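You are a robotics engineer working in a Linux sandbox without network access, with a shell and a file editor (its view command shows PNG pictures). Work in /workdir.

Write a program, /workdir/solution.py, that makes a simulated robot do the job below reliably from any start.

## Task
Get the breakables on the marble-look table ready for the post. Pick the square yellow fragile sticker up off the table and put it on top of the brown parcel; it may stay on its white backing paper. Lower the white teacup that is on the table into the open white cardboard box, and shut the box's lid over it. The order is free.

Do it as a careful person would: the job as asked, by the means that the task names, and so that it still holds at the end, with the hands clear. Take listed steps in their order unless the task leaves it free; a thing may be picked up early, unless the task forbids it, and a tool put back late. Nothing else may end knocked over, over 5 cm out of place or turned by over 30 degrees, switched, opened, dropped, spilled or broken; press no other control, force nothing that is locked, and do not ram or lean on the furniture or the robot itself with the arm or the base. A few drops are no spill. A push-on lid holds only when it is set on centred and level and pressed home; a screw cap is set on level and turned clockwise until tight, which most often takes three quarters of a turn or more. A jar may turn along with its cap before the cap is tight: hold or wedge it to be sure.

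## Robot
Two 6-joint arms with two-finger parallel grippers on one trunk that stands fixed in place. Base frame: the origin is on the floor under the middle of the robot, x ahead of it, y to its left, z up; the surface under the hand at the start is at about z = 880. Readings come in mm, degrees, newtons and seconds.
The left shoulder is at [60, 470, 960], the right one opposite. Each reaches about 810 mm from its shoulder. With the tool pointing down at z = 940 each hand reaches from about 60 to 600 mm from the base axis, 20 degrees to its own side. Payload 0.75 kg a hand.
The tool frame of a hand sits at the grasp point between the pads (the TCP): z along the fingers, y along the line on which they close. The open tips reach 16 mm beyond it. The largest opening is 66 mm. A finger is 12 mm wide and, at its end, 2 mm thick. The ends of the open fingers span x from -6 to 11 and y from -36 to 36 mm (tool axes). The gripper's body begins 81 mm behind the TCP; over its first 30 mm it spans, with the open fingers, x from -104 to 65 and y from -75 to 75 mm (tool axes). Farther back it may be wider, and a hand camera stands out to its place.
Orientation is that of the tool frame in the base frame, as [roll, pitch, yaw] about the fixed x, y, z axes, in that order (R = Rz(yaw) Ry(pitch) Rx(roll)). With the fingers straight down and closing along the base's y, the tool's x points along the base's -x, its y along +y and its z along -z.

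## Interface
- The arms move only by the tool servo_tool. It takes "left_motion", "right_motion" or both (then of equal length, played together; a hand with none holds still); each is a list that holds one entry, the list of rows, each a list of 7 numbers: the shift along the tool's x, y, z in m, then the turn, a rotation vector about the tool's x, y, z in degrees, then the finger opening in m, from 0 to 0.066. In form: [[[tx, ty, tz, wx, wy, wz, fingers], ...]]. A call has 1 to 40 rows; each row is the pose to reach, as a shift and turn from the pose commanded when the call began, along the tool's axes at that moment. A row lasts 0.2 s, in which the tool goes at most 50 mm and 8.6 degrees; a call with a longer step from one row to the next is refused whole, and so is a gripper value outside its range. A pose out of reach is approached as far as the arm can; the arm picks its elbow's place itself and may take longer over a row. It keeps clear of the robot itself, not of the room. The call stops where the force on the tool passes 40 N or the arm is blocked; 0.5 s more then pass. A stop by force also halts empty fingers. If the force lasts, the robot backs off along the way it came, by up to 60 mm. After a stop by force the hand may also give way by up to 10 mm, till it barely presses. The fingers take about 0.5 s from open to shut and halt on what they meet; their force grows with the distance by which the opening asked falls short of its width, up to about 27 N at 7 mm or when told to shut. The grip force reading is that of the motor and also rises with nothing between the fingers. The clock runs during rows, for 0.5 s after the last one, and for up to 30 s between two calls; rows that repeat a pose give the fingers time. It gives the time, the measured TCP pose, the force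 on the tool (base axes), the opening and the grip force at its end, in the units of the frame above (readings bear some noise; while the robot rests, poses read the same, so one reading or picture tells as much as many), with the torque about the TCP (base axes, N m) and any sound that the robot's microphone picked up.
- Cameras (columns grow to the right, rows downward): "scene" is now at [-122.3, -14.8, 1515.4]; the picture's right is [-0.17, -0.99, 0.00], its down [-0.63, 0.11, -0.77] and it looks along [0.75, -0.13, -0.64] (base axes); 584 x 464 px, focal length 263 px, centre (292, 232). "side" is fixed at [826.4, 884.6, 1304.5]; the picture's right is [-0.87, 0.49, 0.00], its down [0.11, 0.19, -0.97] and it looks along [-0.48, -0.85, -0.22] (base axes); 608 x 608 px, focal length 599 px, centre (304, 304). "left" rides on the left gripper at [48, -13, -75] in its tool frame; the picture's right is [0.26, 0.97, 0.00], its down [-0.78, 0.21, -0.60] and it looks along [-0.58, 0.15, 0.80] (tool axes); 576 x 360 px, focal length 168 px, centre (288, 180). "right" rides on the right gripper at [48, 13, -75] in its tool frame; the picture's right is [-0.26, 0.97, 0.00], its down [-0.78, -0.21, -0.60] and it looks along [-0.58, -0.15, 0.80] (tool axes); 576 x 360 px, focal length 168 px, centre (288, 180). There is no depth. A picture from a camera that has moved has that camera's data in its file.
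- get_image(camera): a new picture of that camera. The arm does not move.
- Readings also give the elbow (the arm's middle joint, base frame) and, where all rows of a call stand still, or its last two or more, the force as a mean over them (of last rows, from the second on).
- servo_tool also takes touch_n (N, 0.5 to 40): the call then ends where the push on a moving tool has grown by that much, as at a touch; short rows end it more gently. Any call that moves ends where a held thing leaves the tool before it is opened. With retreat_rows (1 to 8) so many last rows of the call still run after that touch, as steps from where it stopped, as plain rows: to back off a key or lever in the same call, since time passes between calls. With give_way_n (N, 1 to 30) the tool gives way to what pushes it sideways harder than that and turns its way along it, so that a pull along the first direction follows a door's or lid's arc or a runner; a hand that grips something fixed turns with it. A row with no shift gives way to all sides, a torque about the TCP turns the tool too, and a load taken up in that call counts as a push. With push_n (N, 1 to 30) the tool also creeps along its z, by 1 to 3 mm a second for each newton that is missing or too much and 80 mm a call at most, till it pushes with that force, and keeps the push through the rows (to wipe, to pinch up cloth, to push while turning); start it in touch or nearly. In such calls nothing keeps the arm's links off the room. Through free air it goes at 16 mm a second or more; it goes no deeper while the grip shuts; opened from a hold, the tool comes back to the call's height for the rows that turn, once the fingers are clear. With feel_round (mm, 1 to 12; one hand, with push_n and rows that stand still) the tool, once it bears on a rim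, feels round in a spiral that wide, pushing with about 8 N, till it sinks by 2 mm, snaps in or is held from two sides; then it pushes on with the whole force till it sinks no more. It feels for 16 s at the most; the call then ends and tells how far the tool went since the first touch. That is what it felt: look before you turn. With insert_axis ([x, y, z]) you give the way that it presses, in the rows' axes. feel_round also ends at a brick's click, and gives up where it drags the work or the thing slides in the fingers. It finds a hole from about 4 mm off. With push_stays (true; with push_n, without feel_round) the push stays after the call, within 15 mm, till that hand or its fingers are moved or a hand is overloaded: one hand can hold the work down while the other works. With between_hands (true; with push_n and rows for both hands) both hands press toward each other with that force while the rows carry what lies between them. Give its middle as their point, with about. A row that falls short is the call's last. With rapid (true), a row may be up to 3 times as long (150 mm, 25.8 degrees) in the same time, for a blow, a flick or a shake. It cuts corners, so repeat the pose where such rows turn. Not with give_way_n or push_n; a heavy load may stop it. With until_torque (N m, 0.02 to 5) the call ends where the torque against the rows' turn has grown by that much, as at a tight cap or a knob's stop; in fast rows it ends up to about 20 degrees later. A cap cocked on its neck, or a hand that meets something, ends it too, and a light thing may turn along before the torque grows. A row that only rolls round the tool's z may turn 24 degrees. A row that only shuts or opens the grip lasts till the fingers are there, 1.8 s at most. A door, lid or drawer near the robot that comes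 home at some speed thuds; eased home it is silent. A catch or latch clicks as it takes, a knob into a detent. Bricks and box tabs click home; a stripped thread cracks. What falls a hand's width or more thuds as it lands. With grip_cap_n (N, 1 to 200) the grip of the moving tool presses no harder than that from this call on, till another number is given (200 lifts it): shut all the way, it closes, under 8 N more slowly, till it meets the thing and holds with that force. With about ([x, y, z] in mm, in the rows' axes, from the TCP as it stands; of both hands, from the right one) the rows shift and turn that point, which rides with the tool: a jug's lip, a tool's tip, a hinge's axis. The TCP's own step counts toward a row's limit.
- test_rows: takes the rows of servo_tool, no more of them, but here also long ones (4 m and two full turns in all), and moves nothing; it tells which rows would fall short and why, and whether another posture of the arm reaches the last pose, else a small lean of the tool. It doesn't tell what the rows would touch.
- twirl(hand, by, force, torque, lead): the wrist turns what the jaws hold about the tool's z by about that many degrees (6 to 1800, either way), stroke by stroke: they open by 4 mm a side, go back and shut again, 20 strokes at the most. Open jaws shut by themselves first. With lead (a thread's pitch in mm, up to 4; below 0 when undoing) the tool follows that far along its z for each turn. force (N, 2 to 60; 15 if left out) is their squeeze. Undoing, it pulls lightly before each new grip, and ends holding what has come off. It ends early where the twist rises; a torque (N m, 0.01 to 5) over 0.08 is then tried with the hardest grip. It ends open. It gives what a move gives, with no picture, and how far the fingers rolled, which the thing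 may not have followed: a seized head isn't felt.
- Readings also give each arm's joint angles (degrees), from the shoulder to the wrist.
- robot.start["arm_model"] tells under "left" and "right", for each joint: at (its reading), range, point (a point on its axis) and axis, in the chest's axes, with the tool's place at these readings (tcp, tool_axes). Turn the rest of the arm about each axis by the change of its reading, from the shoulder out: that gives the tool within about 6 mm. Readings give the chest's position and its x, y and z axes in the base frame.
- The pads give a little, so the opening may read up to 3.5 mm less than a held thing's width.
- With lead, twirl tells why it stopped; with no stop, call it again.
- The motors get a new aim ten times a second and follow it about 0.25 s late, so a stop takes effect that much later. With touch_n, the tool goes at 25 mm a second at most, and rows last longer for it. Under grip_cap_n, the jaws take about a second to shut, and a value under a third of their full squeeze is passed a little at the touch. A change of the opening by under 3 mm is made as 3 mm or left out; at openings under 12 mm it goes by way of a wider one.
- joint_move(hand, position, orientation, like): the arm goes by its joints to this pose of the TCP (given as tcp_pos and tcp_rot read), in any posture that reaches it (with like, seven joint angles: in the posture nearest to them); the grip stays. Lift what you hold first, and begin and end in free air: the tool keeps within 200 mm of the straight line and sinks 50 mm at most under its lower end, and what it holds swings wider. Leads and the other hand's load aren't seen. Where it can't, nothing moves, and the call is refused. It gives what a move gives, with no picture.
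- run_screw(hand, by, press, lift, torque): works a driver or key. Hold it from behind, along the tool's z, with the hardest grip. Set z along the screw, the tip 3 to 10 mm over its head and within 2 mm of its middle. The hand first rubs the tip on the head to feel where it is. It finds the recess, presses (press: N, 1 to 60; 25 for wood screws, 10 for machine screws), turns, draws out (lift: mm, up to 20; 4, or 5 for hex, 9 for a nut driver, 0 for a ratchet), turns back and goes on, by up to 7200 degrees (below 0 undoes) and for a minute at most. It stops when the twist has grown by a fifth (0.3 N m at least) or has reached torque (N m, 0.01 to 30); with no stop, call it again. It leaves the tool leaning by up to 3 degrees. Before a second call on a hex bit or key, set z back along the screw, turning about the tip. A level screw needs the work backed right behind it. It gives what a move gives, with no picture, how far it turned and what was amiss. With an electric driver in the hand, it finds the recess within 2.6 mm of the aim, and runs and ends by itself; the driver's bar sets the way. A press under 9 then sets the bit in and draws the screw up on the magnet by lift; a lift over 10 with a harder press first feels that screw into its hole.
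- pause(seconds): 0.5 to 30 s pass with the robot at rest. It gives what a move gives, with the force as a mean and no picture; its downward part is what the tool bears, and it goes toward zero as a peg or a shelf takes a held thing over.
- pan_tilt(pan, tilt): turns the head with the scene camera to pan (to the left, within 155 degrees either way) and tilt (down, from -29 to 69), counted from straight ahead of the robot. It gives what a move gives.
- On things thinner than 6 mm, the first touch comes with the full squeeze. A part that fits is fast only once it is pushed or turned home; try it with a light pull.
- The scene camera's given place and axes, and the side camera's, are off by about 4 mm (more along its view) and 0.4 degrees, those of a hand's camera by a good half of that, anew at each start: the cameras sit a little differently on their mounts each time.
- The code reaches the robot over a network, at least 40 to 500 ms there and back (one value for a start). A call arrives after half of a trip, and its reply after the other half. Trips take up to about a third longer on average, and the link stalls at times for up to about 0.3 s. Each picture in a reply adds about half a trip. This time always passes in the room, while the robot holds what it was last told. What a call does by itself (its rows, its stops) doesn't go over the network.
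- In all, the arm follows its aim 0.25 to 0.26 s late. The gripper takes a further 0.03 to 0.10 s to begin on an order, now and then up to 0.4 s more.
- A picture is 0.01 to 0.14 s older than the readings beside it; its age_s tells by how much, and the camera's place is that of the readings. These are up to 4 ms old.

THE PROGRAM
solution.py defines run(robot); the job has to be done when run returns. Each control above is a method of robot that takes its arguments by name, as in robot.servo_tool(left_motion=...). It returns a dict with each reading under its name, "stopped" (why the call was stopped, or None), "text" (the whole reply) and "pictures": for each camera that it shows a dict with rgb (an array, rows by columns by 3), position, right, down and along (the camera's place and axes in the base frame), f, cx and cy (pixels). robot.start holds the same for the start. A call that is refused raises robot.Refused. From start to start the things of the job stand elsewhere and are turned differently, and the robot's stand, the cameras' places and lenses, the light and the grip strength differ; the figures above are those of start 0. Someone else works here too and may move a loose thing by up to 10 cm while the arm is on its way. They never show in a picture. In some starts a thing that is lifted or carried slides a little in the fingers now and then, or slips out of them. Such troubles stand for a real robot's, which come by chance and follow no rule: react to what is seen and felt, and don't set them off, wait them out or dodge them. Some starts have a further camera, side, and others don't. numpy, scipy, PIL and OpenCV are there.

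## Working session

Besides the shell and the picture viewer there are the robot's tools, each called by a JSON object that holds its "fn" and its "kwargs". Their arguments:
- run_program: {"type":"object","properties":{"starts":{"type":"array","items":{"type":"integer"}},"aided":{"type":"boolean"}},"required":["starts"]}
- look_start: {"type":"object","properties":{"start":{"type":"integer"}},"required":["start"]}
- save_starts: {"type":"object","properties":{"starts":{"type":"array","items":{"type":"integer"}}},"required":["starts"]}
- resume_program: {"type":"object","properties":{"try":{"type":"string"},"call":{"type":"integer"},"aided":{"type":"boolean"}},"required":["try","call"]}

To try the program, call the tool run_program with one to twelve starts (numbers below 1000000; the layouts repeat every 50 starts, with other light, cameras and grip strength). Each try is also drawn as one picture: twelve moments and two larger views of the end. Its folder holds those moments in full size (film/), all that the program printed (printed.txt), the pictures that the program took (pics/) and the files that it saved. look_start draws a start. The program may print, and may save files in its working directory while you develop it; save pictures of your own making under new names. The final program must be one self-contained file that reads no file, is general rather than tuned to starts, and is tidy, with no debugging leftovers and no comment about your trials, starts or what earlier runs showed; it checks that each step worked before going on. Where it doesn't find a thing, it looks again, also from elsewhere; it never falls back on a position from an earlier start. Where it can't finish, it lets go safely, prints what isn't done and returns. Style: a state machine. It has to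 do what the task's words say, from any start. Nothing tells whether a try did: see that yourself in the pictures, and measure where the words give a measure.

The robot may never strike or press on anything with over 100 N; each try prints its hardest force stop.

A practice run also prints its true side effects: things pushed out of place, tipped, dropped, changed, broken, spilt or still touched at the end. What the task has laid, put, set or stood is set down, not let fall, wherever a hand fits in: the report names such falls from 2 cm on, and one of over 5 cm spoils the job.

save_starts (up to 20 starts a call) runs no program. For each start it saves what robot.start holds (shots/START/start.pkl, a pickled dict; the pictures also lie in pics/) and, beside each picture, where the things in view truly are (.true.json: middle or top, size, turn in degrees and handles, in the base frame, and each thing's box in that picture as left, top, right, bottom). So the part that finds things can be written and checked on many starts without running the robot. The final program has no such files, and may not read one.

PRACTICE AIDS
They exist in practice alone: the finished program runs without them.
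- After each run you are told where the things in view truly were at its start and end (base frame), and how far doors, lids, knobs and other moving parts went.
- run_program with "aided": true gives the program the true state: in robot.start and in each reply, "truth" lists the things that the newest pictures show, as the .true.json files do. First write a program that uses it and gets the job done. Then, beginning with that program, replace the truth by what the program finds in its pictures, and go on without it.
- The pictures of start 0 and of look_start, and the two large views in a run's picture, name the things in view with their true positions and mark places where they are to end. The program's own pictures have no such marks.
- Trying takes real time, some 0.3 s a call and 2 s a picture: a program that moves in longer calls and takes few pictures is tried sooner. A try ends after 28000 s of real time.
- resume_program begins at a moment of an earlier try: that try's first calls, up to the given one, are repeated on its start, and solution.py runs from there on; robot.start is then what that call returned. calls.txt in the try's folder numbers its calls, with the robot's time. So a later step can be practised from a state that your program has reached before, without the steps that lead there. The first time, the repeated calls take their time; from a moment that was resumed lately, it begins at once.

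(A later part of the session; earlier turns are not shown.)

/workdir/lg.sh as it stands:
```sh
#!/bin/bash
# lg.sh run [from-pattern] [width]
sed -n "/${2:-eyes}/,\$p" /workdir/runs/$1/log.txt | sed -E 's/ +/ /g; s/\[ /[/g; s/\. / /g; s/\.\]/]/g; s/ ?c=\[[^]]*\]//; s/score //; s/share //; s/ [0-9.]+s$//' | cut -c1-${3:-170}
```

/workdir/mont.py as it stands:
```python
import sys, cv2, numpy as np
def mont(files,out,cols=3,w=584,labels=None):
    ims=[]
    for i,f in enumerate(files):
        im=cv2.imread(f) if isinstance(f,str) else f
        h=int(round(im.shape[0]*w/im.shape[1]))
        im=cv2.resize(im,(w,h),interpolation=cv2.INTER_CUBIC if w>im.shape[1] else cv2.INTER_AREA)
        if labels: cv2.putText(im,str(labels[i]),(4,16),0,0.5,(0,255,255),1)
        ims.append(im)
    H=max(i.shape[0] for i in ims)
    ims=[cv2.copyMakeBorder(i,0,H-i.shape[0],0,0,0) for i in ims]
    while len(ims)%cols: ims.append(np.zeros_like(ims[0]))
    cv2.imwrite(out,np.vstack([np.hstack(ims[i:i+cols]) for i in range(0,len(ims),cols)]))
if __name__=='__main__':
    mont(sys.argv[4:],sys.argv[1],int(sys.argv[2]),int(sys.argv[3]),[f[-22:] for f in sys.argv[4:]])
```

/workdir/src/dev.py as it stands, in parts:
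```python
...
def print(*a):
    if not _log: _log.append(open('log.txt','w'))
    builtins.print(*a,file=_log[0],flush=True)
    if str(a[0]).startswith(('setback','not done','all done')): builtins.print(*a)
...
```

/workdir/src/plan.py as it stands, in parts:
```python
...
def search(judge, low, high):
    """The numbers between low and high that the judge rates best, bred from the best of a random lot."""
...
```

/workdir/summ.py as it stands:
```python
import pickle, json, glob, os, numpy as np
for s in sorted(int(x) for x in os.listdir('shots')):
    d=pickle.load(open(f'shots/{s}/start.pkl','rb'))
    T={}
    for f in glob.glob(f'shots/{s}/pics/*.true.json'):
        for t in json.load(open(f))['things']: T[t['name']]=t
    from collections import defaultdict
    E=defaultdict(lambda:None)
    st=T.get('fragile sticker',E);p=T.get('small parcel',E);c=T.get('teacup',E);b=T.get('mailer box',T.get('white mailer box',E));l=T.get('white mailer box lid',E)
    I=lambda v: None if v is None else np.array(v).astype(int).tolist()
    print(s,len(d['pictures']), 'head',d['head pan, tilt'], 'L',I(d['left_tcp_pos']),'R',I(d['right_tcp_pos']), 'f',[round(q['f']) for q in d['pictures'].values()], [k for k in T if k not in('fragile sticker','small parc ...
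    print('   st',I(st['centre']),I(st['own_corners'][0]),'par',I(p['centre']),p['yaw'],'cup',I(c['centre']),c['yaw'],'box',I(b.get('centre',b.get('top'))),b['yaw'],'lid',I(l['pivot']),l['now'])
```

```bash
cd /workdir && ./lg.sh 025_start22 "state: find_sticker" 200 | head -120
```

```text
state: find_sticker
 [l t: 22.0] n=12 p=[505.6 97.9 951 ] q=[-30 39 72 -47 44 12] F=[3.5 -2.5 5.9] w=65.9 
 sight left sticker [506.8 24 136.4] 0.95 1.00 err [6.8 4 -1 ] chg [-0.2 0.1 -0.3 0.1 -0.1 0 ]
 sight left sticker [508 22.7 226.5] 0.60 1.00 err [8 2.7 89.1] chg [0.3 -0.4 0 -0.2 0.3 1.4]
 sight left sticker [506.8 24 136.4] 0.95 1.00 err [6.8 4 -1 ] chg [-0.2 0.1 -0.3 0.1 -0.1 0 ]
 sight left parcel NONE [354 47 -11]
 sight left box [561.1 -239.9 1 ] 0.86 0.55 err [6.4 4.1 0.4] chg [0 -0.4 0.5 0.5 -0 -0.9]
pinch left (array(0), array(-30), array(-90), array(45), array(0)) None
state: take_sticker
 [l t: 26.9] n=7 p=[459.5 99.3 952.2] q=[-33 31 84 -48 38 -19] F=[17 -7.8 -2.8] w=34.2 
 sight left sticker [505.5 26.1 137 ] 0.69 0.84 err [5.5 6.1 -0.3] chg [0 0.1 -0.1 -0.1 -0 0.1]
 sight left parcel NONE [351 46 -10]
 sight left box NONE [554.6 -244 0.6]
 [l t: 29.5] n=4 p=[459.8 95.9 932.1] q=[-34 33 85 -51 35 -14] F=[4.4 0.7 5.1] w=34.2 
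 sight left sticker* [584.7 -65 134.8] 0.62 0.34 err [84.7 -85 -2.6] chg [-0.2 -0 -0.1 0 0 0 ]
 sight left parcel NONE [350 46 -10]
 sight left box NONE [554.6 -244 0.6]
state: find_sticker
 [l t: 34.0] n=12 p=[566.1 8.3 939.2] q=[-34 63 30 -35 55 -66] F=[6.7 -3.4 5.4] w=65.9 
 sight left sticker* [506.2 28.2 136.8] 0.86 0.48 err [6.2 8.2 -0.6] chg [0 -0.1 -0.1 0.4 0.1 0.2]
 sight left sticker* [508.3 25.7 43.3] 0.71 0.57 err [8.3 5.7 85.9] chg [0.1 -0.2 0.1 -0.2 0.2 -0.2]
 sight left sticker* [506.2 28.2 136.8] 0.86 0.48 err [6.2 8.2 -0.6] chg [0 -0.1 -0.1 0.4 0.1 0.2]
 sight left parcel NONE [350 42 -12]
 sight left box NONE [554.6 -244 0.6]
pinch left (array(0), array(-30), array(-90), array(45), array(0)) None
state: take_sticker
 [l t: 39.4] n=9 p=[458.5 96.3 960.3] q=[-34 30 84 -47 38 -20] F=[15 -10.4 -1 ] w=34.2 
 sight left sticker [505.8 26.9 137.1] 0.75 0.86 err [5.8 6.9 -0.3] chg [0 -0.2 0.5 0.1 -0.3 -0.2]
 sight left parcel NONE [350 42 -11]
 sight left box NONE [554.6 -244 0.6]
 [l t: 41.9] n=4 p=[458.5 99.8 933.8] q=[-33 32 87 -52 35 -12] F=[3.6 -1.7 5.9] w=34.2 
 [l t: 43.0] n=1 p=[460.2 98.5 928 ] q=[-33 33 86 -52 34 -14] F=[-11.8 9.4 1.7] w=34.2 
 sight left sticker* [602.3 -64.8 144.2] 0.64 0.29 err [102.3 -84.8 6.8] chg [-0.3 -0.1 -0.2 -0.1 -0.1 0 ]
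 sight left parcel NONE [350 42 -11]
 sight left box NONE [554.6 -244 0.6]
state: find_sticker
 [l t: 47.8] n=14 p=[564.2 -7.9 949.9] q=[-43 57 39 -2 40 -27] F=[5.1 -4.4 5.9] w=65.9 
 sight left sticker* [510.6 23.4 136.5] 0.62 0.38 err [10.6 3.4 -0.9] chg [0.1 0.3 -0.1 -0 -0.2 0.2]
 sight left sticker* [520.4 4.3 57.2] 0.59 0.43 err [20.4 -15.7 -80.1] chg [-0.1 -0.8 -0 0.1 -0 -0.4]
 sight left sticker* [510.6 23.4 136.5] 0.62 0.38 err [10.6 3.4 -0.9] chg [0.1 0.3 -0.1 -0 -0.2 0.2]
 sight left parcel NONE [350 42 -11]
 sight left box NONE [554.6 -244 0.6]
pinch left (array(0), array(-30), array(-90), array(45), array(0)) None
state: take_sticker
 [l t: 53.7] n=13 p=[464.4 93.9 962.7] q=[-33 32 81 -46 39 -20] F=[3.9 -1.9 5.3] w=33.9 
 sight left sticker [509.8 24.3 136.7] 0.94 0.82 err [9.8 4.3 -0.7] chg [0.2 0.5 -0.5 -0.2 0.1 -0.1]
 sight left parcel NONE [350 42 -11]
 sight left box NONE [554.6 -244 0.6]
 [l t: 56.2] n=5 p=[462.7 96.1 930.8] q=[-33 34 85 -52 36 -14] F=[4.3 -1 5.9] w=33.9 
 sight left sticker* [580.9 -56.8 137.4] 0.61 0.34 err [80.9 -76.8 0 ] chg [-0.1 0.1 -0 0.1 -0 -0 ]
 sight left parcel NONE [350 42 -11]
 sight left box NONE [554.6 -244 0.6]
state: find_sticker
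 [l t: 60.5] n=12 p=[576.5 15.8 948.2] q=[-33 64 26 -34 58 -8] F=[-14.2 9.8 -0.3] w=65.9 
 sight left sticker NONE [500 20 137.4]
 sight left sticker NONE [500 20 137.4]
 sight left sticker NONE [500 20 137.4]
 [l t: 69.1] n=31 p=[547 30.6 976.8] q=[-34 54 41 -35 55 -156] F=[21.8 -12.9 0.2] w=65.9 
 sight left sticker* [505.2 26.3 137.4] 0.96 0.93 err [5.2 6.3 0 ] chg [0.1 -0.3 0.1 -0 0.5 -0.6]
 sight left sticker* [504.7 25.2 46.1] 0.75 0.96 err [4.7 5.2 88.7] chg [0.1 -0.1 0.2 -0.4 0.4 -0.6]
 sight left sticker* [505.2 26.3 137.4] 0.96 0.93 err [5.2 6.3 0 ] chg [0.1 -0.3 0.1 -0 0.5 -0.6]
 sight left parcel NONE [350 42 -11]
 sight left box [559.7 -240.1 1.8] 0.84 0.44 err [5 3.9 1.3] chg [0 -0 0.1 -0.1 0.3 -0.5]
pinch left (array(0), array(-30), array(-90), array(45), array(0)) None
state: take_sticker
 [l t: 78.1] n=26 p=[456.5 97.1 960.2] q=[-34 30 84 -47 37 -20] F=[3.8 -1.3 5.7] w=34.9 
 sight left sticker [505.9 25.5 137.3] 0.71 0.84 err [5.9 5.5 -0 ] chg [-0.1 -0.2 0.5 0.1 -0.3 0.2]
 sight left parcel NONE [350 42 -11]
 sight left box NONE [554.6 -244 0.6]
 [l t: 80.8] n=4 p=[459.1 96.8 931.9] q=[-34 33 86 -52 34 -13] F=[1 -0.9 5.4] w=34.9 
 sight left sticker* [584.2 -59.1 140.7] 0.70 0.32 err [84.2 -79.1 3.3] chg [-0.2 0 -0 0.1 -0 -0 ]
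 sight left parcel NONE [350 42 -11]
 sight left box NONE [554.6 -244 0.6]
state: find_sticker
 [l t: 85.2] n=12 p=[565.8 16.8 938.9] q=[-34 61 34 -35 54 -65] F=[7 -4.5 5.7] w=65.9 
 sight left sticker* [505.7 27.3 136.8] 0.90 0.50 err [5.7 7.3 -0.5] chg [0.1 -0.2 -0 0.4 0.1 0.1]
 sight left sticker* [500.7 22.7 52.5] 0.65 0.52 err [0.7 2.7 -84.9] chg [0.1 -0.7 -0.1 -0.8 -0.3 -0.1]
 sight left sticker* [505.7 27.3 136.8] 0.90 0.50 err [5.7 7.3 -0.5] chg [0.1 -0.2 -0 0.4 0.1 0.1]
 sight left parcel NONE [350 42 -11]
 sight left box NONE [554.6 -244 0.6]
pinch left (array(0), array(-30), array(-90), array(45), array(0)) None
state: take_sticker
 [l t: 90.5] n=8 p=[458.9 98.4 965.2] q=[-34 30 84 -47 38 -19] F=[14.1 -9.7 -1.7] w=33.6 
 sight left sticker [508.7 25 135.3] 0.92 0.84 err [8.7 5 -2.1] chg [-0.1 -0.1 0.5 -0.7 -0.9 1.2]
 sight left parcel NONE [350 42 -11]
 sight left box NONE [554.6 -244 0.6]
 [l t: 93.1] n=5 p=[464.9 96.8 928.9] q=[-33 34 84 -52 37 -12] F=[-14.5 7.7 -0.4] w=33.6 
 sight left sticker [509.3 25.2 134.9] 0.60 0.73 err [9.3 5.2 -2.4] chg [-0.1 0.1 -0 0.2 -0.3 0.3]
 sight left parcel NONE [350 42 -11]
 sight left box NONE [554.6 -244 0.6]
 [l t: 95.4] n=2 p=[465 97.2 917.6] q=[-33 36 84 -54 36 -10] F=[2.8 -2.3 5.5] w=33.6 
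 [l t: 96.9] n=3 p=[465.6 97.6 915.3] q=[-32 36 85 -55 36 -8] F=[2.9 -0.5 9.4] w=33.6 
 [l t: 98.4] n=3 p=[466.3 96.7 914.7] q=[-32 36 85 -56 36 -7] F=[1.2 2.5 13.2] w=33.6 
 [l t: 99.9] n=3 p=[467 96.1 914.1] q=[-32 36 85 -57 35 -7] F=[-1 6.2 17 ] w=33.6 
 [l t: 101.4] n=3 p=[467.8 95 914.5] q=[-32 36 85 -58 35 -6] F=[0.5 3.3 21 ] w=33.6 
touch 11.21226382711086
 [l t: 102.7] n=1 p=[465.9 98.5 914.9] q=[-33 36 84 -53 36 -10] F=[-1.7 1.1 -7.9] w=33.6 
 [l t: 105.6] n=10 p=[475.7 65.5 916.2] q=[-35 40 77 -50 36 -16] F=[-13.8 12.2 2.6] w=33.6 
 [l t: 106.7] n=1 p=[475.2 62.5 916.4] q=[-36 40 77 -50 36 -16] F=[-12.7 11 2.7] w=33.6 
 [l t: 108.6] n=5 p=[470.3 69.1 915.4] q=[-35 39 80 -54 35 -12] F=[14.2 -12 2.4] w=0.0 
 [l t: 110.3] n=4 p=[470.2 69.5 915.3] q=[-35 39 80 -54 35 -12] F=[13.2 -10.7 3 ] w=0.0 
setback: the fingers missed the sticker
state: recover
 [l t: 111.4] n=1 p=[470.2 69.5 915.3] q=[-35 39 80 -54 35 -12] F=[8 -7.5 6.7] w=0.0 
 [l t: 113.3] n=4 p=[470.3 69.9 915.4] q=[-35 39 80 -54 35 -12] F=[9.9 -7.6 7 ] w=15.7 
 [l t: 117.1] n=13 p=[470.4 71.5 1004 ] q=[-35 33 71 -40 46 -29] F=[-1.7 0.7 -8.3] w=16.0 
state: survey
 [l t: 122.8] n=24 p=[274 469.7 1204.1] q=[0 -10 72 -0 118 1] F=[3.9 -1.4 -1.2] w=64.0 
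 sight scene parcel* [353.8 40.8 169.6] 0.84 1.00 err [4.8 0.8 -0.4] chg 0
 sight scene box [559.7 -243.5 0.7] 0.81 1.00 err [5 0.5 0.1] chg 0
 sight scene tape NONE None
 sight scene cup [252.2 -307.6 0 ] 0.81 1.00 err [3.3 1.9 0 ] chg 0
 sight scene sticker [513.3 9.4 144.9] 0.83 0.59 err [5.3 2.4 -0.8] chg 0
state: choose
state: find_parcel
 [l t: 131.5] n=26 p=[320.7 67.1 1119.2] q=[-61 29 44 9 95 -34] F=[-9.6 16.8 -10.2] w=64.0 
 sight left parcel [358.2 45.1 170.8] 0.85 0.69 err [9.2 5.1 0.8] chg [-0.4 0.2 -0 3.8 -1.2 1.5]
 sight left sticker [508.7 18.3 137.1] 0.76 0.64 err [0.7 11.3 -8.6] chg [0 -0.6 0.5 0.4 1.1 4.6]
state: find_sticker
 [l t: 135.7] n=12 p=[496.6 102.9 997.2] q=[-34 39 56 -21 64 -13] F=[3.8 -2.6 6.7] w=64.0 
```

```bash
cd /workdir && ./lg.sh 025_start22 "eyes" 200 | head -24; ls runs/025_start22/ runs/025_start22/pics | head -70; python3 summ.py 2>/dev/null | sed -n 20,26p
```

```text
eyes [array([-4.5, -0.6, 2.5]), array([-5.8, 1.2, 4.3])]
state: survey
 [r t: 3.6] n=14 p=[276.4 -468.8 1201.7] q=[-0 -10 72 1 117 -0] F=[9.7 1.2 13.8] w=65.9 
 sight scene parcel* [352.5 -38.7 168.6] 0.86 1.00 err [4.5 0.3 -0.4] chg 0
 sight scene box* [559.6 -243.6 0.6] 0.82 1.00 err [5 0.4 0 ] chg 0
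 sight scene tape NONE None
 sight scene cup* [252.1 -307.6 0 ] 0.80 1.00 err [3.2 1.9 0 ] chg 0
 sight scene sticker* [505.7 22.8 136.8] 0.83 0.66 err [5.7 2.8 -0.6] chg 0
state: choose
state: find_parcel
 [l t: 17.6] n=24 p=[357.3 51.2 1096.3] q=[-47 27 55 -20 76 -16] F=[-11.2 14.4 -8.6] w=65.9 
 sight left parcel [355.6 -32.7 169 ] 0.84 0.95 err [7.6 6.3 -0 ] chg [-0.4 0.3 -0 3.5 -0.8 2.4]
 sight left box [560.4 -241.5 0.7] 0.87 0.81 err [5.8 2.5 0.1] chg [-0.1 0 -0.1 -0.1 0.1 0.4]
 sight left cup [250.5 -309 0 ] 0.78 1.00 err [1.6 0.5 0 ] chg [0 -0 -0.1 0.2 0.1 -0 ]
 sight left sticker [506.6 23.5 136.6] 0.84 0.54 err [6.6 3.5 -0.8] chg [-0 -0 -0 0.1 0 0 ]
state: find_sticker
 [l t: 22.0] n=12 p=[505.6 97.9 951 ] q=[-30 39 72 -47 44 12] F=[3.5 -2.5 5.9] w=65.9 
 sight left sticker [506.8 24 136.4] 0.95 1.00 err [6.8 4 -1 ] chg [-0.2 0.1 -0.3 0.1 -0.1 0 ]
 sight left sticker [508 22.7 226.5] 0.60 1.00 err [8 2.7 89.1] chg [0.3 -0.4 0 -0.2 0.3 1.4]
 sight left sticker [506.8 24 136.4] 0.95 1.00 err [6.8 4 -1 ] chg [-0.2 0.1 -0.3 0.1 -0.1 0 ]
 sight left parcel NONE [354 47 -11]
 sight left box [561.1 -239.9 1 ] 0.86 0.55 err [6.4 4.1 0.4] chg [0 -0.4 0.5 0.5 -0 -0.9]
pinch left (array(0), array(-30), array(-90), array(45), array(0)) None
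state: take_sticker
runs/025_start22/:
calls.txt
film
film.png
log.txt
pics
printed.txt
solution.py

runs/025_start22/pics:
000_left.json
000_left.png
000_right.json
000_right.png
000_scene.json
000_scene.png
000_side.json
000_side.png
002_scene.json
002_scene.png
005_left.json
005_left.png
007_left.json
007_left.png
010_left.json
010_left.png
012_left.json
012_left.png
015_left.json
015_left.png
018_left.json
018_left.png
021_left.json
021_left.png
024_left.json
024_left.png
027_left.json
027_left.png
029_left.json
029_left.png
032_left.json
032_left.png
035_left.json
035_left.png
038_left.json
038_left.png
040_left.json
040_left.png
043_left.json
043_left.png
046_left.json
046_left.png
048_left.json
048_left.png
067_scene.json
067_scene.png
070_left.json
070_left.png
072_left.json
072_left.png
075_left.json
075_left.png
080_side.json
080_side.png
083_side.json
083_side.png
091_scene.json
091_scene.png
   st [500, -30, 883] [548, 21, 884] par [424, 135, 927] -125.0 cup [282, -360, 911] 69.0 box [504, -232, 917] -26.0 lid [532, -173, 956] 105.0
10 4 head [-13.2, 46.2] L [300, 469, 1192] R [277, -220, 1195] f [302, 168, 168, 835] []
   st [500, 20, 883] [548, 71, 884] par [335, 83, 927] 171.0 cup [287, -407, 911] 46.0 box [458, -191, 917] -86.0 lid [523, -187, 956] 105.0
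11 4 head [-18.0, 49.8] L [300, 469, 1191] R [264, -235, 1196] f [224, 168, 168, 539] []
   st [500, 20, 883] [548, 71, 884] par [303, 19, 927] 92.0 cup [303, -369, 911] -144.0 box [609, -332, 882] -64.0 lid [667, -303, 956] 105.0
12 4 head [4.7, 49.4] L [300, 470, 1158] R [300, -470, 1158] f [300, 168, 168, 763] []
   st [500, 120, 883] [548, 171, 884] par [392, 313, 927] -110.0 cup [273, -261, 911] 75.0 box None None lid [458, -78, 956] 105.0
```

```bash
cd /workdir && cat view.py devlib.py; ls runs/025_start22/film
```

```text
import sys,glob,cv2,numpy as np,json
from mont import mont
# view.py run cam out cols w [x y z halfsize_mm] [first last]
run,cam,out,cols,w=sys.argv[1:6]; w=int(w); A=[float(a) for a in sys.argv[6:]]
run=glob.glob(f'/workdir/runs/{run}*')[0]
fs=sorted(glob.glob(f'{run}/pics/*_{cam}.png'),key=lambda f:int(f.split('/')[-1].split('_')[0]))[1:]
if len(A) in(2,6): fs=fs[int(A[-2]):int(A[-1])]
ims=[]
for f in fs:
    im=cv2.imread(f); im=(255*(im/255.)**0.7).astype(np.uint8)
    if len(A)>=4:
        d=json.load(open(f[:-4]+'.json')); v=np.array(A[:3])-d['position']; z=v@d['along']; cx=d['cx']+d['f']*(v@d['right'])/z; cy=d['cy']+d['f']*(v@d['down'])/z; k=w/(2*A[3]*d['f']/z)
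        im=cv2.warpAffine(im,np.array([[k,0,w/2-k*cx],[0,k,w*.4-k*cy]]),(w,int(w*.8)),flags=cv2.INTER_CUBIC)
    ims.append(im)
mont(ims,out,int(cols),w,[f.split('/')[-1][:-4] for f in fs]); print(len(fs))
import numpy as np,cv2,time,sys,pickle,glob,json
for f in('head','geom','things','arm','vision','world','plan'): exec(open(f'/workdir/src/{f}.py').read())
np.set_printoptions(precision=1,suppress=True,linewidth=200)
from truthlib import load
from mont import mont
class Fake:
    def __init__(s,d): s.start=d
def arms_of(d):
    r=Fake(d); return [Arm(r,'left'),Arm(r,'right')]
def view_of(d,cam,arms):
    h={a.side:a for a in arms}.get(cam); v=View(d['pictures'][cam],h)
    for a in arms: v.cover(*a.spheres(a.joints,a.width))
    return v
def draw(pic,sights,c=None,half=200,w=480,free=None):
    v=sights[0].view; c=on_table(sights[0].place,(0,0,50)) if c is None else c
    rel=v.relative(c); uv=v.pixels(rel); k=w/(2*half*v.focal/rel[2]); M=np.array([[k,0,w/2-k*uv[0]],[0,k,w/2-k*uv[1]]])
    im=cv2.warpAffine(pic['rgb'][...,::-1],M,(w,w),flags=cv2.INTER_CUBIC); im=np.clip(255*(im/np.percentile(im,99.5))**.8,0,255).astype(np.uint8)
    fr=cv2.warpAffine(v.free,M,(w,w))<.5; im[fr]=im[fr]*.7+[60,0,0]
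    for s,col in zip(sights,[(0,0,255),(0,200,0),(255,0,255),(0,255,255),(255,255,0)]):
        e,_=s.visible(s.thing.edges)
        for u in (v.pixels(s.relative(e[:,0]))-uv)*k+w/2: cv2.circle(im,tuple(u.round().astype(int)),1,col,-1)
    return im
KINDS={'box':Box,'cup':Cup,'parcel':Parcel,'sticker':Sticker,'tape':Tape}

def world_of(s):
    d,T=load(s); r=Fake(d); arms=[Arm(r,'left'),Arm(r,'right')]; W=World(r,arms)
    for t in W.things:
        if t.name in T: W.put(t,np.r_[T[t.name],0][:3])
    return W,arms,d,T

def folder_of(run):
    run=run.rstrip('/'); return (glob.glob(f'/workdir/runs/{run}') or glob.glob(f'/workdir/runs/{run}*'))[0]
def pic_of(run,name):
    f=glob.glob(f'{folder_of(run)}/pics/{name}*.png')[0]; d=json.load(open(f[:-4]+'.json')); d['rgb']=cv2.imread(f)[...,::-1].copy(); return d
def run_world(run):
    folder=folder_of(run); s=int(folder.split('start')[-1])
    d,T=load(s if glob.glob(f'/workdir/shots/{s}') else s%50)
    for cam in('left','right'): d['pictures'][cam]=pic_of(run,'000_'+cam)
    r=Fake(d); arms=[Arm(r,'left'),Arm(r,'right')]; W=World(r,arms)
    for t in W.things:
        if t.name in T: W.put(t,np.r_[T[t.name],0][:3])
    return W,arms,T
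def hand_view(pic,arm,width=66):
    v=View(pic,arm); arm.reading=v.reading; c,r=arm.spheres(arm.joints,width); v.cover(c,r+1.5); return v
00_0s.png
01_18s.png
02_34s.png
03_54s.png
04_69s.png
05_85s.png
06_97s.png
07_109s.png
08_123s.png
09_148s.png
10_168s.png
11_169s.png
```

```bash
cd /workdir && python3 - <<'P'
from mont import mont
import cv2
fs=['runs/025_start22/film/06_97s.png','runs/025_start22/film/07_109s.png']+['runs/025_start22/pics/%s_left.png'%n for n in('007','010','012','015','046','048')]
ims=[cv2.imread(f) for f in fs]
print([i.shape for i in ims])
mont(ims[:2],'tmp.png',2,700,['a','b'])
mont(ims[2:],'o.png',3,520,[f[-12:] for f in fs[2:]])
P
```

```text
[(400, 640, 3), (400, 640, 3), (360, 576, 3), (360, 576, 3), (360, 576, 3), (360, 576, 3), (360, 576, 3), (360, 576, 3)]
```

View /workdir/tmp.png

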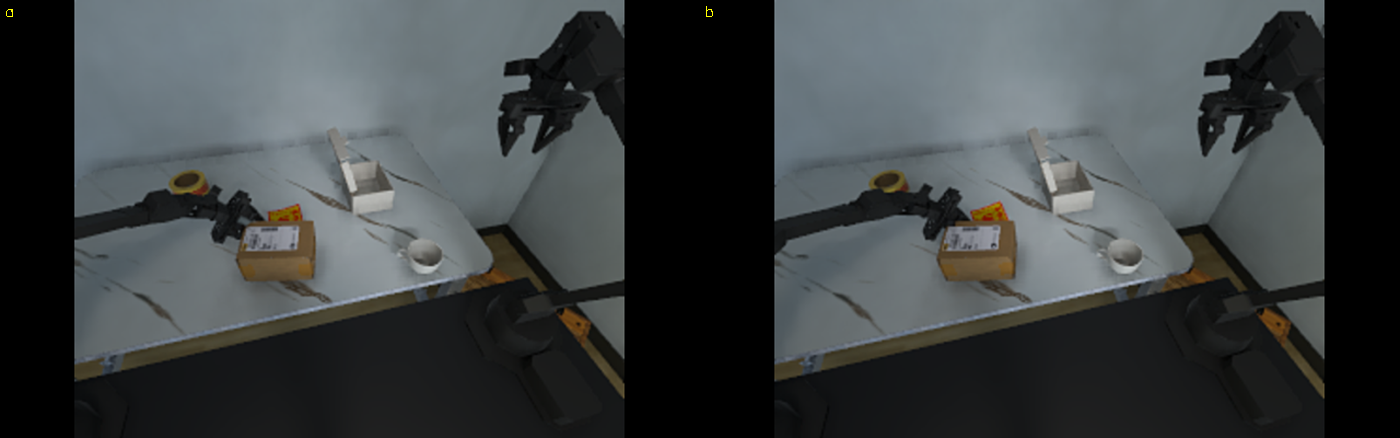

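View /workdir/o.png

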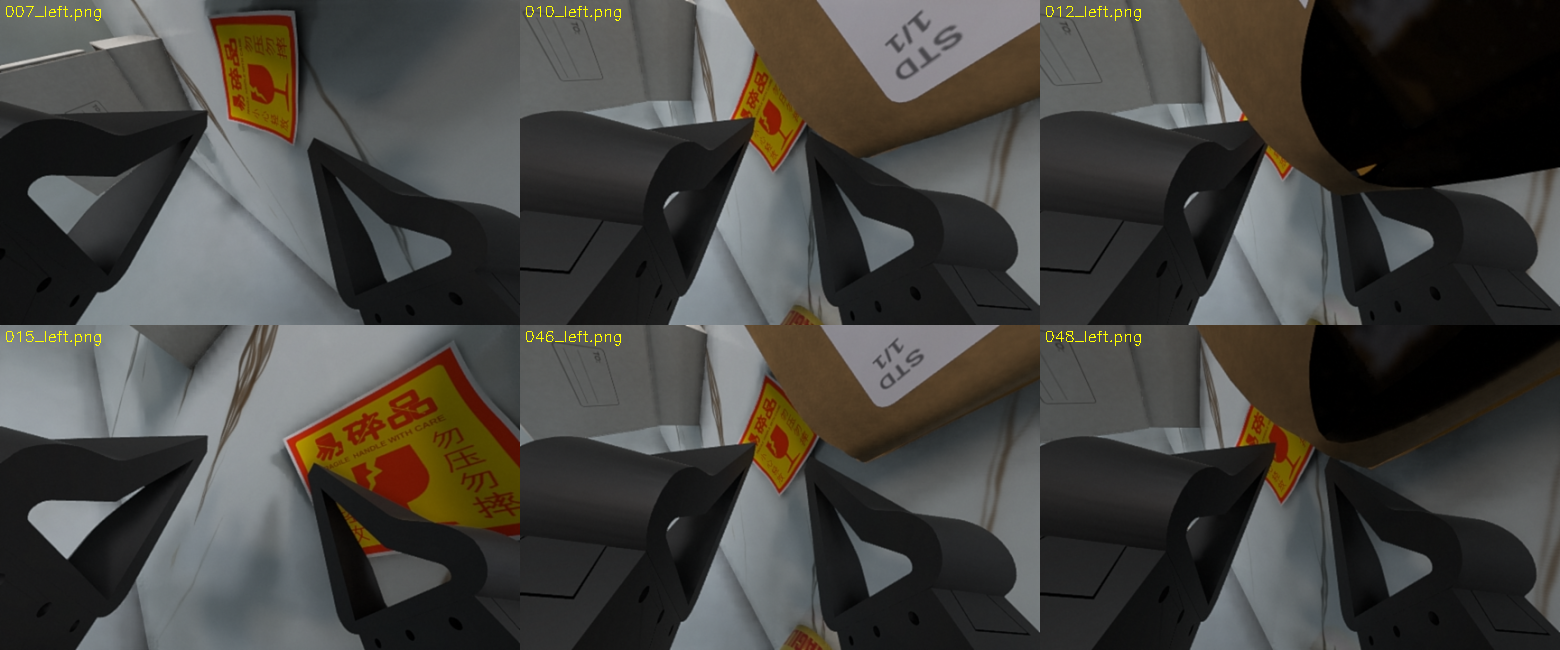

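```bash
cd /workdir && ./lg.sh 025_start15 "state: find_sticker" 190 | head -64
```

```text
state: find_sticker
 [l t: 17.7] n=9 p=[516.1 232 1016.3] q=[-27 46 36 -0 99 2] F=[-22.5 12 -9.2] w=66.0 
 sight left sticker [497.9 221.6 139.2] 0.96 1.00 err [-2.1 1.6 1.9] chg [0.3 0.1 -0.2 0 -0.2 -0.2]
 sight left sticker [496 223.9 229.1] 0.90 1.00 err [-4 3.9 -88.3] chg [0.2 0.1 -0.2 0.3 0.2 0.3]
 sight left sticker [497.9 221.6 139.2] 0.96 1.00 err [-2.1 1.6 1.9] chg [0.3 0.1 -0.2 0 -0.2 -0.2]
 sight left parcel NONE [341 202 -40]
pinch left (array(0), array(-15), array(-90), array(45), array(0)) ('left', array([50., 50., 0]), array([0., 0., -1]))
state: slide_sticker
 [l t: 22.7] n=10 p=[503.1 222.6 940.3] q=[-29 44 54 0 83 -48] F=[21 -11.1 1.7] w=0.0 
 sight left sticker [498.7 221.9 139.1] 0.94 0.61 err [-1.3 1.9 1.7] chg [-0 0.2 0.1 0.2 -0 -0.2]
 sight left parcel NONE [341 202 -40]
 [l t: 24.7] n=4 p=[498.1 221.9 911.7] q=[-29 44 60 -0 77 -48] F=[9.9 -5 3.3] w=0.0 
 [l t: 26.1] n=3 p=[502.1 223.1 911.2] q=[-29 44 60 0 76 -48] F=[3.4 -2 3.7] w=0.0 
 [l t: 27.4] n=3 p=[501.9 222.5 907.8] q=[-29 44 60 -0 75 -49] F=[5 -3.1 4.9] w=0.0 
 [l t: 28.9] n=3 p=[502.2 222.3 903.9] q=[-29 44 61 -0 74 -48] F=[3.5 -0.9 6.2] w=0.0 
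 [l t: 30.2] n=3 p=[503.1 221.8 898.1] q=[-29 45 61 0 73 -48] F=[3.9 -1.3 6.6] w=0.0 
touch 2.093210583070004
 TRUTH o=[[548,271,885],[450,267,894],[452,169,885],[551,173,893]] | c=[341,202,927] y=-40 t=0 | lid 105.0
 [l t: 34.1] n=13 p=[549.7 272.8 899.6] q=[-22 49 52 -0 78 -41] F=[-17.5 6.9 -1.5] w=0.0 
 TRUTH o=[[551,277,884],[452,273,894],[454,175,885],[553,179,894]] | c=[341,202,927] y=-40 t=0 | lid 105.0
 [l t: 36.3] n=5 p=[548.9 273.6 938.6] q=[-22 47 48 -0 84 -41] F=[-2.2 0.7 -8.3] w=0.0 
state: find_sticker
 [l t: 38.0] n=4 p=[544.3 286.6 1019.8] q=[-21 47 34 -0 99 -59] F=[-1.6 -0.2 -7.4] w=65.8 
 sight left sticker* [502.5 226.8 140.4] 0.91 0.61 err [0.5 0.8 2.4] chg [0.1 -0.3 -0 -0.5 -0.1 -0 ]
 sight left sticker* [501.8 228.8 50.5] 0.94 0.59 err [-0.2 2.8 -87.5] chg [-0.1 0.2 0 0.2 -0.1 -0.1]
 sight left sticker* [501.8 228.8 50.5] 0.94 0.59 err [-0.2 2.8 -87.5] chg [-0.1 0.2 0 0.2 -0.1 -0.1]
 sight left parcel NONE [341 202 -40]
pinch left (array(0), array(15), array(-90), array(45), array(0)) None
state: take_sticker
 [l t: 45.0] n=17 p=[552.9 299.5 967.7] q=[-4 55 40 -42 100 19] F=[6.1 -0.8 5.4] w=33.5 
 sight left sticker [499.9 227.1 50 ] 0.59 0.98 err [-2.1 1.1 -87.9] chg [0.3 -0 -1.1 -0.8 0.6 1.9]
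 sight left parcel NONE [341 202 -40]
 [l t: 47.8] n=6 p=[552.3 299 928.8] q=[-4 58 43 -42 97 22] F=[4.8 -0.4 5.3] w=33.5 
 sight left sticker NONE [502 226 138]
 sight scene parcel [345.5 203.8 140.7] 0.77 1.00 err [4.5 1.8 0.7] chg 0
 sight scene box [565.5 -116.1 77.5] 0.89 1.00 err [7.9 -1.5 -0.4] chg 0
 sight scene tape* [718.4 521.1 -0 ] 0.72 0.27 err [13.4 10.1 -0 ] chg 0
 sight scene cup [266 -247.5 0 ] 0.81 1.00 err [5.1 -1.7 0 ] chg 0
 sight scene sticker [508.6 229.3 52.4] 0.78 0.64 err [6.6 3.3 -85.6] chg 0
 [l t: 50.5] n=2 p=[550.8 298.2 916.4] q=[-5 58 45 -42 95 23] F=[-3 -0.1 3.6] w=33.5 
 [l t: 51.8] n=3 p=[551.3 298.6 910.9] q=[-4 59 45 -42 95 24] F=[-0.5 0 3.8] w=33.5 
 [l t: 53.2] n=3 p=[550.9 299.7 906.1] q=[-4 59 45 -42 94 25] F=[11.8 0.3 7.6] w=33.0 
 [l t: 54.6] n=3 p=[551.3 299.9 905.6] q=[-4 59 45 -42 94 25] F=[10.4 2.8 15.3] w=32.2 
touch 2.2687208372169607
 [l t: 55.5] n=1 p=[552.9 298.5 907.8] q=[-5 59 45 -42 94 23] F=[-5.6 0.6 -3.8] w=33.5 
 [l t: 58.3] n=10 p=[537.8 269.9 906.6] q=[-8 56 50 -43 90 24] F=[23.8 0.8 1.1] w=33.5 
 [l t: 59.5] n=2 p=[534 262 906.4] q=[-9 56 50 -43 90 24] F=[22.4 -1.8 0.5] w=33.3 
 [l t: 60.7] n=2 p=[534.9 264.1 906.2] q=[-8 56 51 -43 90 23] F=[11.7 -4 -3.3] w=33.3 
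 [l t: 62.5] n=5 p=[540.4 279.7 893.7] q=[-7 57 50 -42 90 25] F=[-22 1.5 1.5] w=0.0 
 [l t: 64.0] n=4 p=[540.7 279.8 893.8] q=[-7 57 50 -42 90 25] F=[-19.2 1.3 1 ] w=0.0 
setback: the fingers missed the sticker
state: recover
 [l t: 65.0] n=1 p=[540.3 279.9 894 ] q=[-7 57 50 -42 90 25] F=[-12.5 0.8 -0.4] w=0.0 
 [l t: 66.8] n=4 p=[538.7 275.2 899.2] q=[-7 57 50 -43 91 25] F=[12.2 -1.8 8.3] w=14.3 
 [l t: 70.2] n=13 p=[539.9 276.8 995.8] q=[-7 53 38 -44 102 13] F=[-2.5 -0.6 -8.6] w=16.1 
state: survey
 [l t: 74.8] n=19 p=[273.5 471.3 1205.4] q=[1 -11 72 -0 117 1] F=[9.4 -0.4 10 ] w=66.0 
 sight scene parcel [345.5 203.9 140.7] 0.75 1.00 err [4.5 1.9 0.7] chg 0
 sight scene box [565.3 -116.1 77.4] 0.87 1.00 err [7.7 -1.5 -0.5] chg 0
 sight scene tape NONE None
 sight scene cup [266.1 -247.4 0 ] 0.81 1.00 err [5.1 -1.6 0 ] chg 0
 sight scene sticker [500.5 214.8 45.4] 0.78 0.61 err [6.5 2.8 -84.8] chg 0
state: choose
state: find_parcel
```

```bash
cd /workdir && sed -n "/state: take_sticker/,\$p" runs/025_start14/log.txt | sed -E 's/ +/ /g' | cut -c1-170 | head -30
```

```text
state: take_sticker
 [r t: 27.4] n=21 p=[429.7 18.3 958.6] c=[ 1.4 -0.9 0.2] q=[ 66. 64. 25. -44. 84. -8.] F=[-3.9 -9.9 0.3] w=33.1 
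 sight right sticker [497.8 -31.7 136.1] score 0.92 share 0.89 err [-2.2 -1.7 -1.2] chg [-0.1 0. 0.5 0.1 0.2 -0.9] 0.0s
 sight right parcel NONE [ 319. -136. 105.]
 [r t: 29.1] n=4 p=[427.1 14.3 912.9] c=[-0.8 1.8 23.7] q=[ 66. 63. 35. -45. 78. -3.] F=[13.2 30.5 -1.3] w=33.1 
 [r t: 30.1] n=2 p=[427.8 14.5 927.5] c=[-0.7 -0.2 24.4] q=[ 66. 62. 35. -45. 78. -2.] F=[11.5 25.3 -2.2] w=33.1 
 sight right sticker [497.2 -32.4 136.7] score 0.93 share 0.86 err [-2.8 -2.4 -0.7] chg [ 0. 0.1 -0. -0.2 0. -0.3] 0.0s
 sight right parcel NONE [ 319. -136. 105.]
 [r t: 31.2] n=2 p=[428.1 13.1 919.9] c=[-0.8 1.1 21.9] q=[ 66. 61. 37. -46. 76. -1.] F=[12.1 28.7 -0.1] w=33.1 
 [r t: 32.1] n=1 p=[427.5 12.3 916.6] c=[-1.2 1.7 22.4] q=[ 66. 61. 38. -46. 76. -0.] F=[ 7.1 19.8 -2.5] w=33.1 
 [r t: 33.3] n=3 p=[428.1 13.5 918.3] c=[-1.5 0.1 0. ] q=[ 66. 61. 38. -46. 76. -0.] F=[1.9 6.7 4.5] w=33.1 
 [r t: 34.5] n=3 p=[427.7 13.6 914.3] c=[-1.1 0.1 -1.9] q=[ 66. 61. 38. -46. 75. 0.] F=[-0.9 -0.7 4.5] w=33.1 
 [r t: 35.7] n=3 p=[428. 14.2 908.8] c=[-1.3 -0.5 -2.5] q=[ 66. 62. 39. -46. 75. 1.] F=[1.8 3.5 5.8] w=33.1 
touch 5.472572596043165
 [r t: 36.4] n=1 p=[427.7 12.8 909.4] c=[-1.4 0.4 2.4] q=[ 66. 62. 38. -46. 76. -1.] F=[-10.6 -26.3 -1.7] w=33.1 
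 [r t: 37.2] n=1 p=[427.6 13.2 909.8] c=[-0.9 1.2 24.9] q=[ 66. 62. 38. -46. 76. -0.] F=[ 1.3 3.8 -6.4] w=33.1 
 [r t: 38.0] n=1 p=[427.5 13.3 910.2] c=[-0.8 1.2 24.5] q=[ 66. 62. 38. -46. 76. -0.] F=[ 3.1 3.6 -6.2] w=33.1 
 [r t: 40.4] n=9 p=[458.9 4.6 914.3] c=[2.3 0.5 2.5] q=[ 63. 64. 34. -45. 75. -4.] F=[-14.1 -25.4 0. ] w=33.1 
 [r t: 41.4] n=2 p=[461.2 7.7 914.6] c=[ 1.2 -0.6 -1.1] q=[ 63. 64. 34. -45. 74. -4.] F=[-1.3 -1. 3.8] w=33.1 
 [r t: 42.4] n=2 p=[460.4 6.9 911.5] c=[ 1. -1.7 1.8] q=[ 63. 64. 34. -45. 74. -4.] F=[ -9.6 -20.3 -1.1] w=33.1 
 [r t: 44.0] n=5 p=[453.3 9. 900.8] c=[-1.8 2.1 23.2] q=[ 63. 64. 36. -46. 73. -2.] F=[14.2 30. -2.3] w=0.0 
 [r t: 45.3] n=4 p=[452.9 9.2 901. ] c=[-1.4 1.9 23. ] q=[ 63. 64. 36. -46. 73. -2.] F=[14.1 27.1 -2. ] w=0.0 
setback: the fingers missed the sticker
state: recover
 [r t: 46.1] n=1 p=[452.6 8.7 899.1] c=[-1.7 1.1 9. ] q=[ 63. 64. 36. -46. 73. -1.] F=[ 0.7 -2. -0.3] w=0.0 
 [r t: 47.7] n=4 p=[452.5 8.7 898.9] c=[-1.5 1. 9.2] q=[ 63. 64. 36. -46. 73. -1.] F=[ 3.3 4.3 -0.1] w=15.8 
 [r t: 50.9] n=13 p=[382.5 24.9 964.4] c=[-1.9 -1. 25.5] q=[ 71. 58. 36. -45. 83. -2.] F=[ 0. -2.9 -8. ] w=15.8 
state: survey
 [r t: 60.5] n=42 p=[ 270.5 -471.1 1206. ] c=[-2.1 1.1 0.8] q=[ -1. -11. 72. 1. 117. 1.] F=[ 9.8 -1.1 12.6] w=65.2 
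 sight scene parcel [ 327.2 -137.7 104.7] score 0.82 share 1.00 err [ 8.2 -1.7 -0.3] chg 0 0.0s
```

```bash
cd /workdir && cat > t27.py <<'P'
import re,glob,sys,numpy as np
def parse(l):
    m=re.match(r"\s*\[(\w) t: ([\d.]+)\] n=(\d+) p=\[([^\]]*)\] c=\[([^\]]*)\] q=\[([^\]]*)\] F=\[([^\]]*)\] w=([\d.]+)",l)
    if not m: return None
    f=lambda s:np.array(s.split(),float)
    return dict(side=m[1],n=int(m[3]),p=f(m[4]),c=f(m[5]),q=f(m[6]),F=f(m[7]),w=float(m[8]))
if __name__=='__main__':
  for pat in sys.argv[2:]:
    for f in sorted(glob.glob(f'runs/{pat}*/log.txt')):
        seq=[];state=''
        for l in open(f):
            if l.startswith('state:'): state=l.split()[1]
            d=parse(l)
            if d and d['n']==3: seq.append(d); continue
            if seq and (len(seq)>1 or l.startswith(('touch','set down','pressed'))) and re.search(sys.argv[1],state):
                print(f.split('/')[1][2:].replace('_start','/'),state[:7],'e%d'%seq[-1]['q'][2],' '.join('%.0f:%.0f'%(s['p'][2]-880,s['F'][2]) for s in seq[-7:]),'|',l.split()[-1][:4] if l.startswith(('touch','set down','pressed')) else '')
            seq=[]
P
python3 t27.py "take_st|slide" 023 024 025; echo;  python3 t27.py "cup" 024
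```

```text
3/11 slide_s e61 23:6 17:5 15:9 16:11 | 2.51
3/11 take_st e87 31:6 25:6 24:9 24:14 | 0.55
3/11 slide_s e44 117:6 113:6 113:22 | 3.01
3/12 take_st e104 31:6 25:5 24:11 24:17 | 0.97
3/12 slide_s e89 118:7 113:6 112:22 112:29 | 1.89
3/15 slide_s e61 27:7 22:6 17:8 16:17 | 0.51
3/15 take_st e113 31:5 26:7 25:15 25:19 | 1.53
3/15 slide_s e86 119:7 114:7 107:7 107:20 106:26 | -3.4
3/24 slide_s e70 27:6 20:5 18:15 18:18 | 2.96
3/24 take_st e100 31:6 26:6 25:14 25:18 | 2.03
3/24 slide_s e107 120:7 114:7 112:21 112:36 | 2.02
4/0 slide_s e33 22:5 16:6 16:10 16:10 | 3.59
4/0 take_st e85 31:5 26:6 26:12 26:18 | 2.21
4/1 slide_s e61 24:6 21:7 21:10 20:16 | 5.90
4/1 take_st e67 32:5 27:8 27:12 | 3.61
4/14 take_st e39 24:4 22:9 22:10 | -1.1
4/16 take_st e79 31:5 26:7 26:11 26:16 | 2.59
4/2 slide_s e48 21:2 20:6 20:9 20:12 | 5.52
4/2 take_st e44 30:4 26:6 24:9 | 0.71
4/20 take_st e88 32:7 27:9 27:13 | 3.75
4/22 take_st e87 31:5 26:5 26:12 | 2.17
4/23 slide_s e26 20:4 18:4 18:11 18:11 | 4.92
4/23 take_st e60 40:3 37:6 31:6 25:5 | 1.61
4/31 take_st e79 31:7 26:5 25:10 25:16 | 1.45
4/4 slide_s e38 20:3 20:6 20:8 | 6.89
4/4 take_st e83 34:6 28:5 24:9 24:12 | 0.54
4/5 slide_s e59 26:6 21:6 17:14 17:20 | 1.07
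4/5 take_st e112 31:6 25:7 25:15 25:24 | 1.51
4/6 take_st e77 32:5 27:9 26:14 26:18 | 3.16
5/0 slide_s e33 24:6 17:7 17:9 17:14 | 3.76
5/0 take_st e86 35:6 28:6 26:8 26:15 | 2.66
5/14 take_st e39 38:4 34:4 29:6 | 5.47
5/14 slide_s e41 15:6 15:9 15:13 | 1.61
5/14 take_st e52 32:4 26:7 26:11 | 3.05
5/15 slide_s e61 31:4 28:5 24:6 18:7 | 2.09
5/15 take_st e45 31:4 26:8 26:15 | 2.26
5/15 slide_s e48 25:5 20:6 18:10 18:19 | 2.90
5/15 take_st e117 32:5 26:6 25:14 26:22 | 2.27
5/22 take_st e85 35:9 35:13 34:17 34:21 | 11.2
5/22 slide_s e46 18:4 15:8 15:13 | 2.01
5/3 slide_s e44 22:6 16:6 15:14 15:17 | 2.00
5/3 take_st e113 32:5 27:7 26:13 26:19 | 2.34
5/35 take_st e87 32:5 26:8 25:10 25:14 | 1.85
5/37 take_st e84 27:6 26:12 27:16 | 3.29
5/6 take_st e75 31:4 25:6 26:12 25:15 | 1.73

4/0 take_cu e111 74:6 63:7 58:7 56:7 52:8 | 
4/0 lower_c e49 65:7 65:9 64:9 63:12 62:15 61:17 60:20 | 3.96
4/1 take_cu e119 73:7 63:6 58:8 55:7 52:7 | 
4/1 lower_c e67 82:2 70:1 63:3 63:3 61:0 60:7 58:7 | 1.96
4/14 take_cu e111 72:8 63:7 57:6 55:7 52:6 | 
4/14 lower_c e47 109:5 97:4 87:4 75:3 67:3 62:1 59:2 | 3.54
4/16 take_cu e107 72:6 63:7 58:6 55:7 53:7 | 
4/16 lower_c e55 107:4 98:5 89:3 80:6 74:15 73:19 71:22 | 15.6
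4/2 take_cu e118 73:7 63:7 58:8 55:6 51:7 | 
4/2 lower_c e38 114:-4 102:4 82:5 70:4 62:3 61:3 59:6 | 3.63
4/20 take_cu e90 74:6 64:7 58:7 55:7 51:6 | 
4/20 lower_c e67 103:6 92:2 81:4 70:5 63:5 61:4 59:6 | 3.77
4/22 take_cu e118 73:7 64:8 58:7 55:8 51:8 | 
4/22 lower_c e56 67:8 65:16 63:16 62:18 62:21 62:23 62:25 | 7.04
4/23 take_cu e111 72:7 63:7 58:7 55:7 51:6 | 
4/23 lower_c e77 69:5 64:3 64:6 62:11 60:12 60:14 58:17 | 2.21
4/31 take_cu e125 73:7 64:7 58:7 54:6 52:7 | 
4/31 lower_c e55 88:2 76:2 69:3 62:2 60:-1 60:0 58:4 | 2.88
4/4 take_cu e125 75:7 63:7 59:8 54:8 51:7 | 
4/4 lower_c e44 122:-2 99:5 84:4 72:3 66:2 61:2 58:3 | 2.30
4/5 take_cu e113 73:7 63:8 58:7 55:8 51:8 | 
4/5 lower_c e43 94:5 83:4 71:3 67:2 64:2 61:4 59:3 | 3.56
4/6 take_cu e116 74:8 63:9 59:6 55:7 53:8 | 
4/6 lower_c e26 84:6 74:3 63:-8 61:-3 61:4 59:-2 57:12 | 2.57
```

```bash
cd /workdir && cp -r src src_bak6 && cat sub.py && python3 - <<'P'
import re,glob,numpy as np
rows=[]
for f in sorted(glob.glob('runs/02[2-5]*/log.txt')):
    last={}
    for l in open(f):
        m=re.match(r"\s+sight (\w+) (\w+)\*? \[.*score ([\d.]+) share ([\d.]+) err \[([^\]]*)\]",l)
        if m:
            e=np.array(m[5].split(),float); k=(m[1]=='scene',m[2]); last[k]=e
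            if (True,m[2]) in last and (False,m[2]) in last and float(m[3])>.7:
                d=last[True,m[2]]-last[False,m[2]]; rows.append((np.hypot(*d[:2])+1.2*abs(d[2]),f.split('/')[1],m[2],m[1],d.round(1)))
rows.sort(key=lambda r:-r[0])
for r in rows[:40:2]: print(r)
print(len(rows),np.percentile([r[0] for r in rows],[50,90]))
P
```

```text
def sub(f,*pairs):
    s=open(f'/workdir/src/{f}.py').read()
    for a,b in zip(pairs[::2],pairs[1::2]):
        assert s.count(a)>=1,(f,a); s=s.replace(a,b)
    open(f'/workdir/src/{f}.py','w').write(s)
def between(f,a,b,new):
    s=open(f'/workdir/src/{f}.py').read(); i=s.index(a); j=s.index(b,i) if b else len(s)
    open(f'/workdir/src/{f}.py','w').write(s[:i]+new+s[j:])
(np.float64(379.92090962033245), '024_start23', 'box', 'scene', array([-91.3, 258.3,  88.3]))
(np.float64(228.09478142462916), '023_start11', 'box', 'scene', array([  5.3,  10.2, 180.5]))
(np.float64(223.12329375882902), '024_start0', 'sticker', 'right', array([   6.3,    5.8, -178.8]))
(np.float64(222.07804918917148), '025_start0', 'sticker', 'left', array([   7.1,    1.6, -179. ]))
(np.float64(221.70807751281748), '024_start0', 'sticker', 'left', array([  -0.4,    9.9, -176.5]))
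(np.float64(219.4244707322176), '025_start15', 'sticker', 'left', array([  12.2,    1.6, -172.6]))
(np.float64(216.3793012567421), '024_start4', 'sticker', 'left', array([   3.9,   -2.4, -176.5]))
(np.float64(121.55974254518011), '025_start14', 'sticker', 'right', array([ 13.1,  -6.8, -89. ]))
(np.float64(118.34190378969059), '025_start0', 'sticker', 'left', array([ -1.2,  11.6, -88.9]))
(np.float64(118.06695441895899), '024_start0', 'sticker', 'left', array([  0.4,  11.5, -88.8]))
(np.float64(117.70463877336474), '024_start0', 'sticker', 'left', array([  4.4,  10.5, -88.6]))
(np.float64(117.61709284956473), '025_start0', 'sticker', 'left', array([ -0.9,  10.9, -88.9]))
(np.float64(116.70428484000696), '024_start0', 'sticker', 'left', array([  0.3,  10.5, -88.5]))
(np.float64(116.6765518100174), '025_start0', 'sticker', 'left', array([  1.3,  11. , -88. ]))
(np.float64(116.592618221237), '025_start15', 'sticker', 'left', array([ 9.9, -0.5, 88.9]))
(np.float64(116.59034566117421), '025_start0', 'sticker', 'left', array([ -1.2,  10.2, -88.6]))
(np.float64(116.56890238025517), '025_start0', 'sticker', 'left', array([  3. ,   9.8, -88.6]))
(np.float64(115.48053189984482), '024_start20', 'sticker', 'left', array([ -9.4,   0.1, -88.4]))
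(np.float64(115.44414379544732), '024_start0', 'sticker', 'right', array([  6.6,   6.3, -88.6]))
(np.float64(114.82585340732507), '022_start11', 'sticker', 'left', array([ -2.6,  -9.6, -87.4]))
881 [  7.7697619 108.2446451]
```

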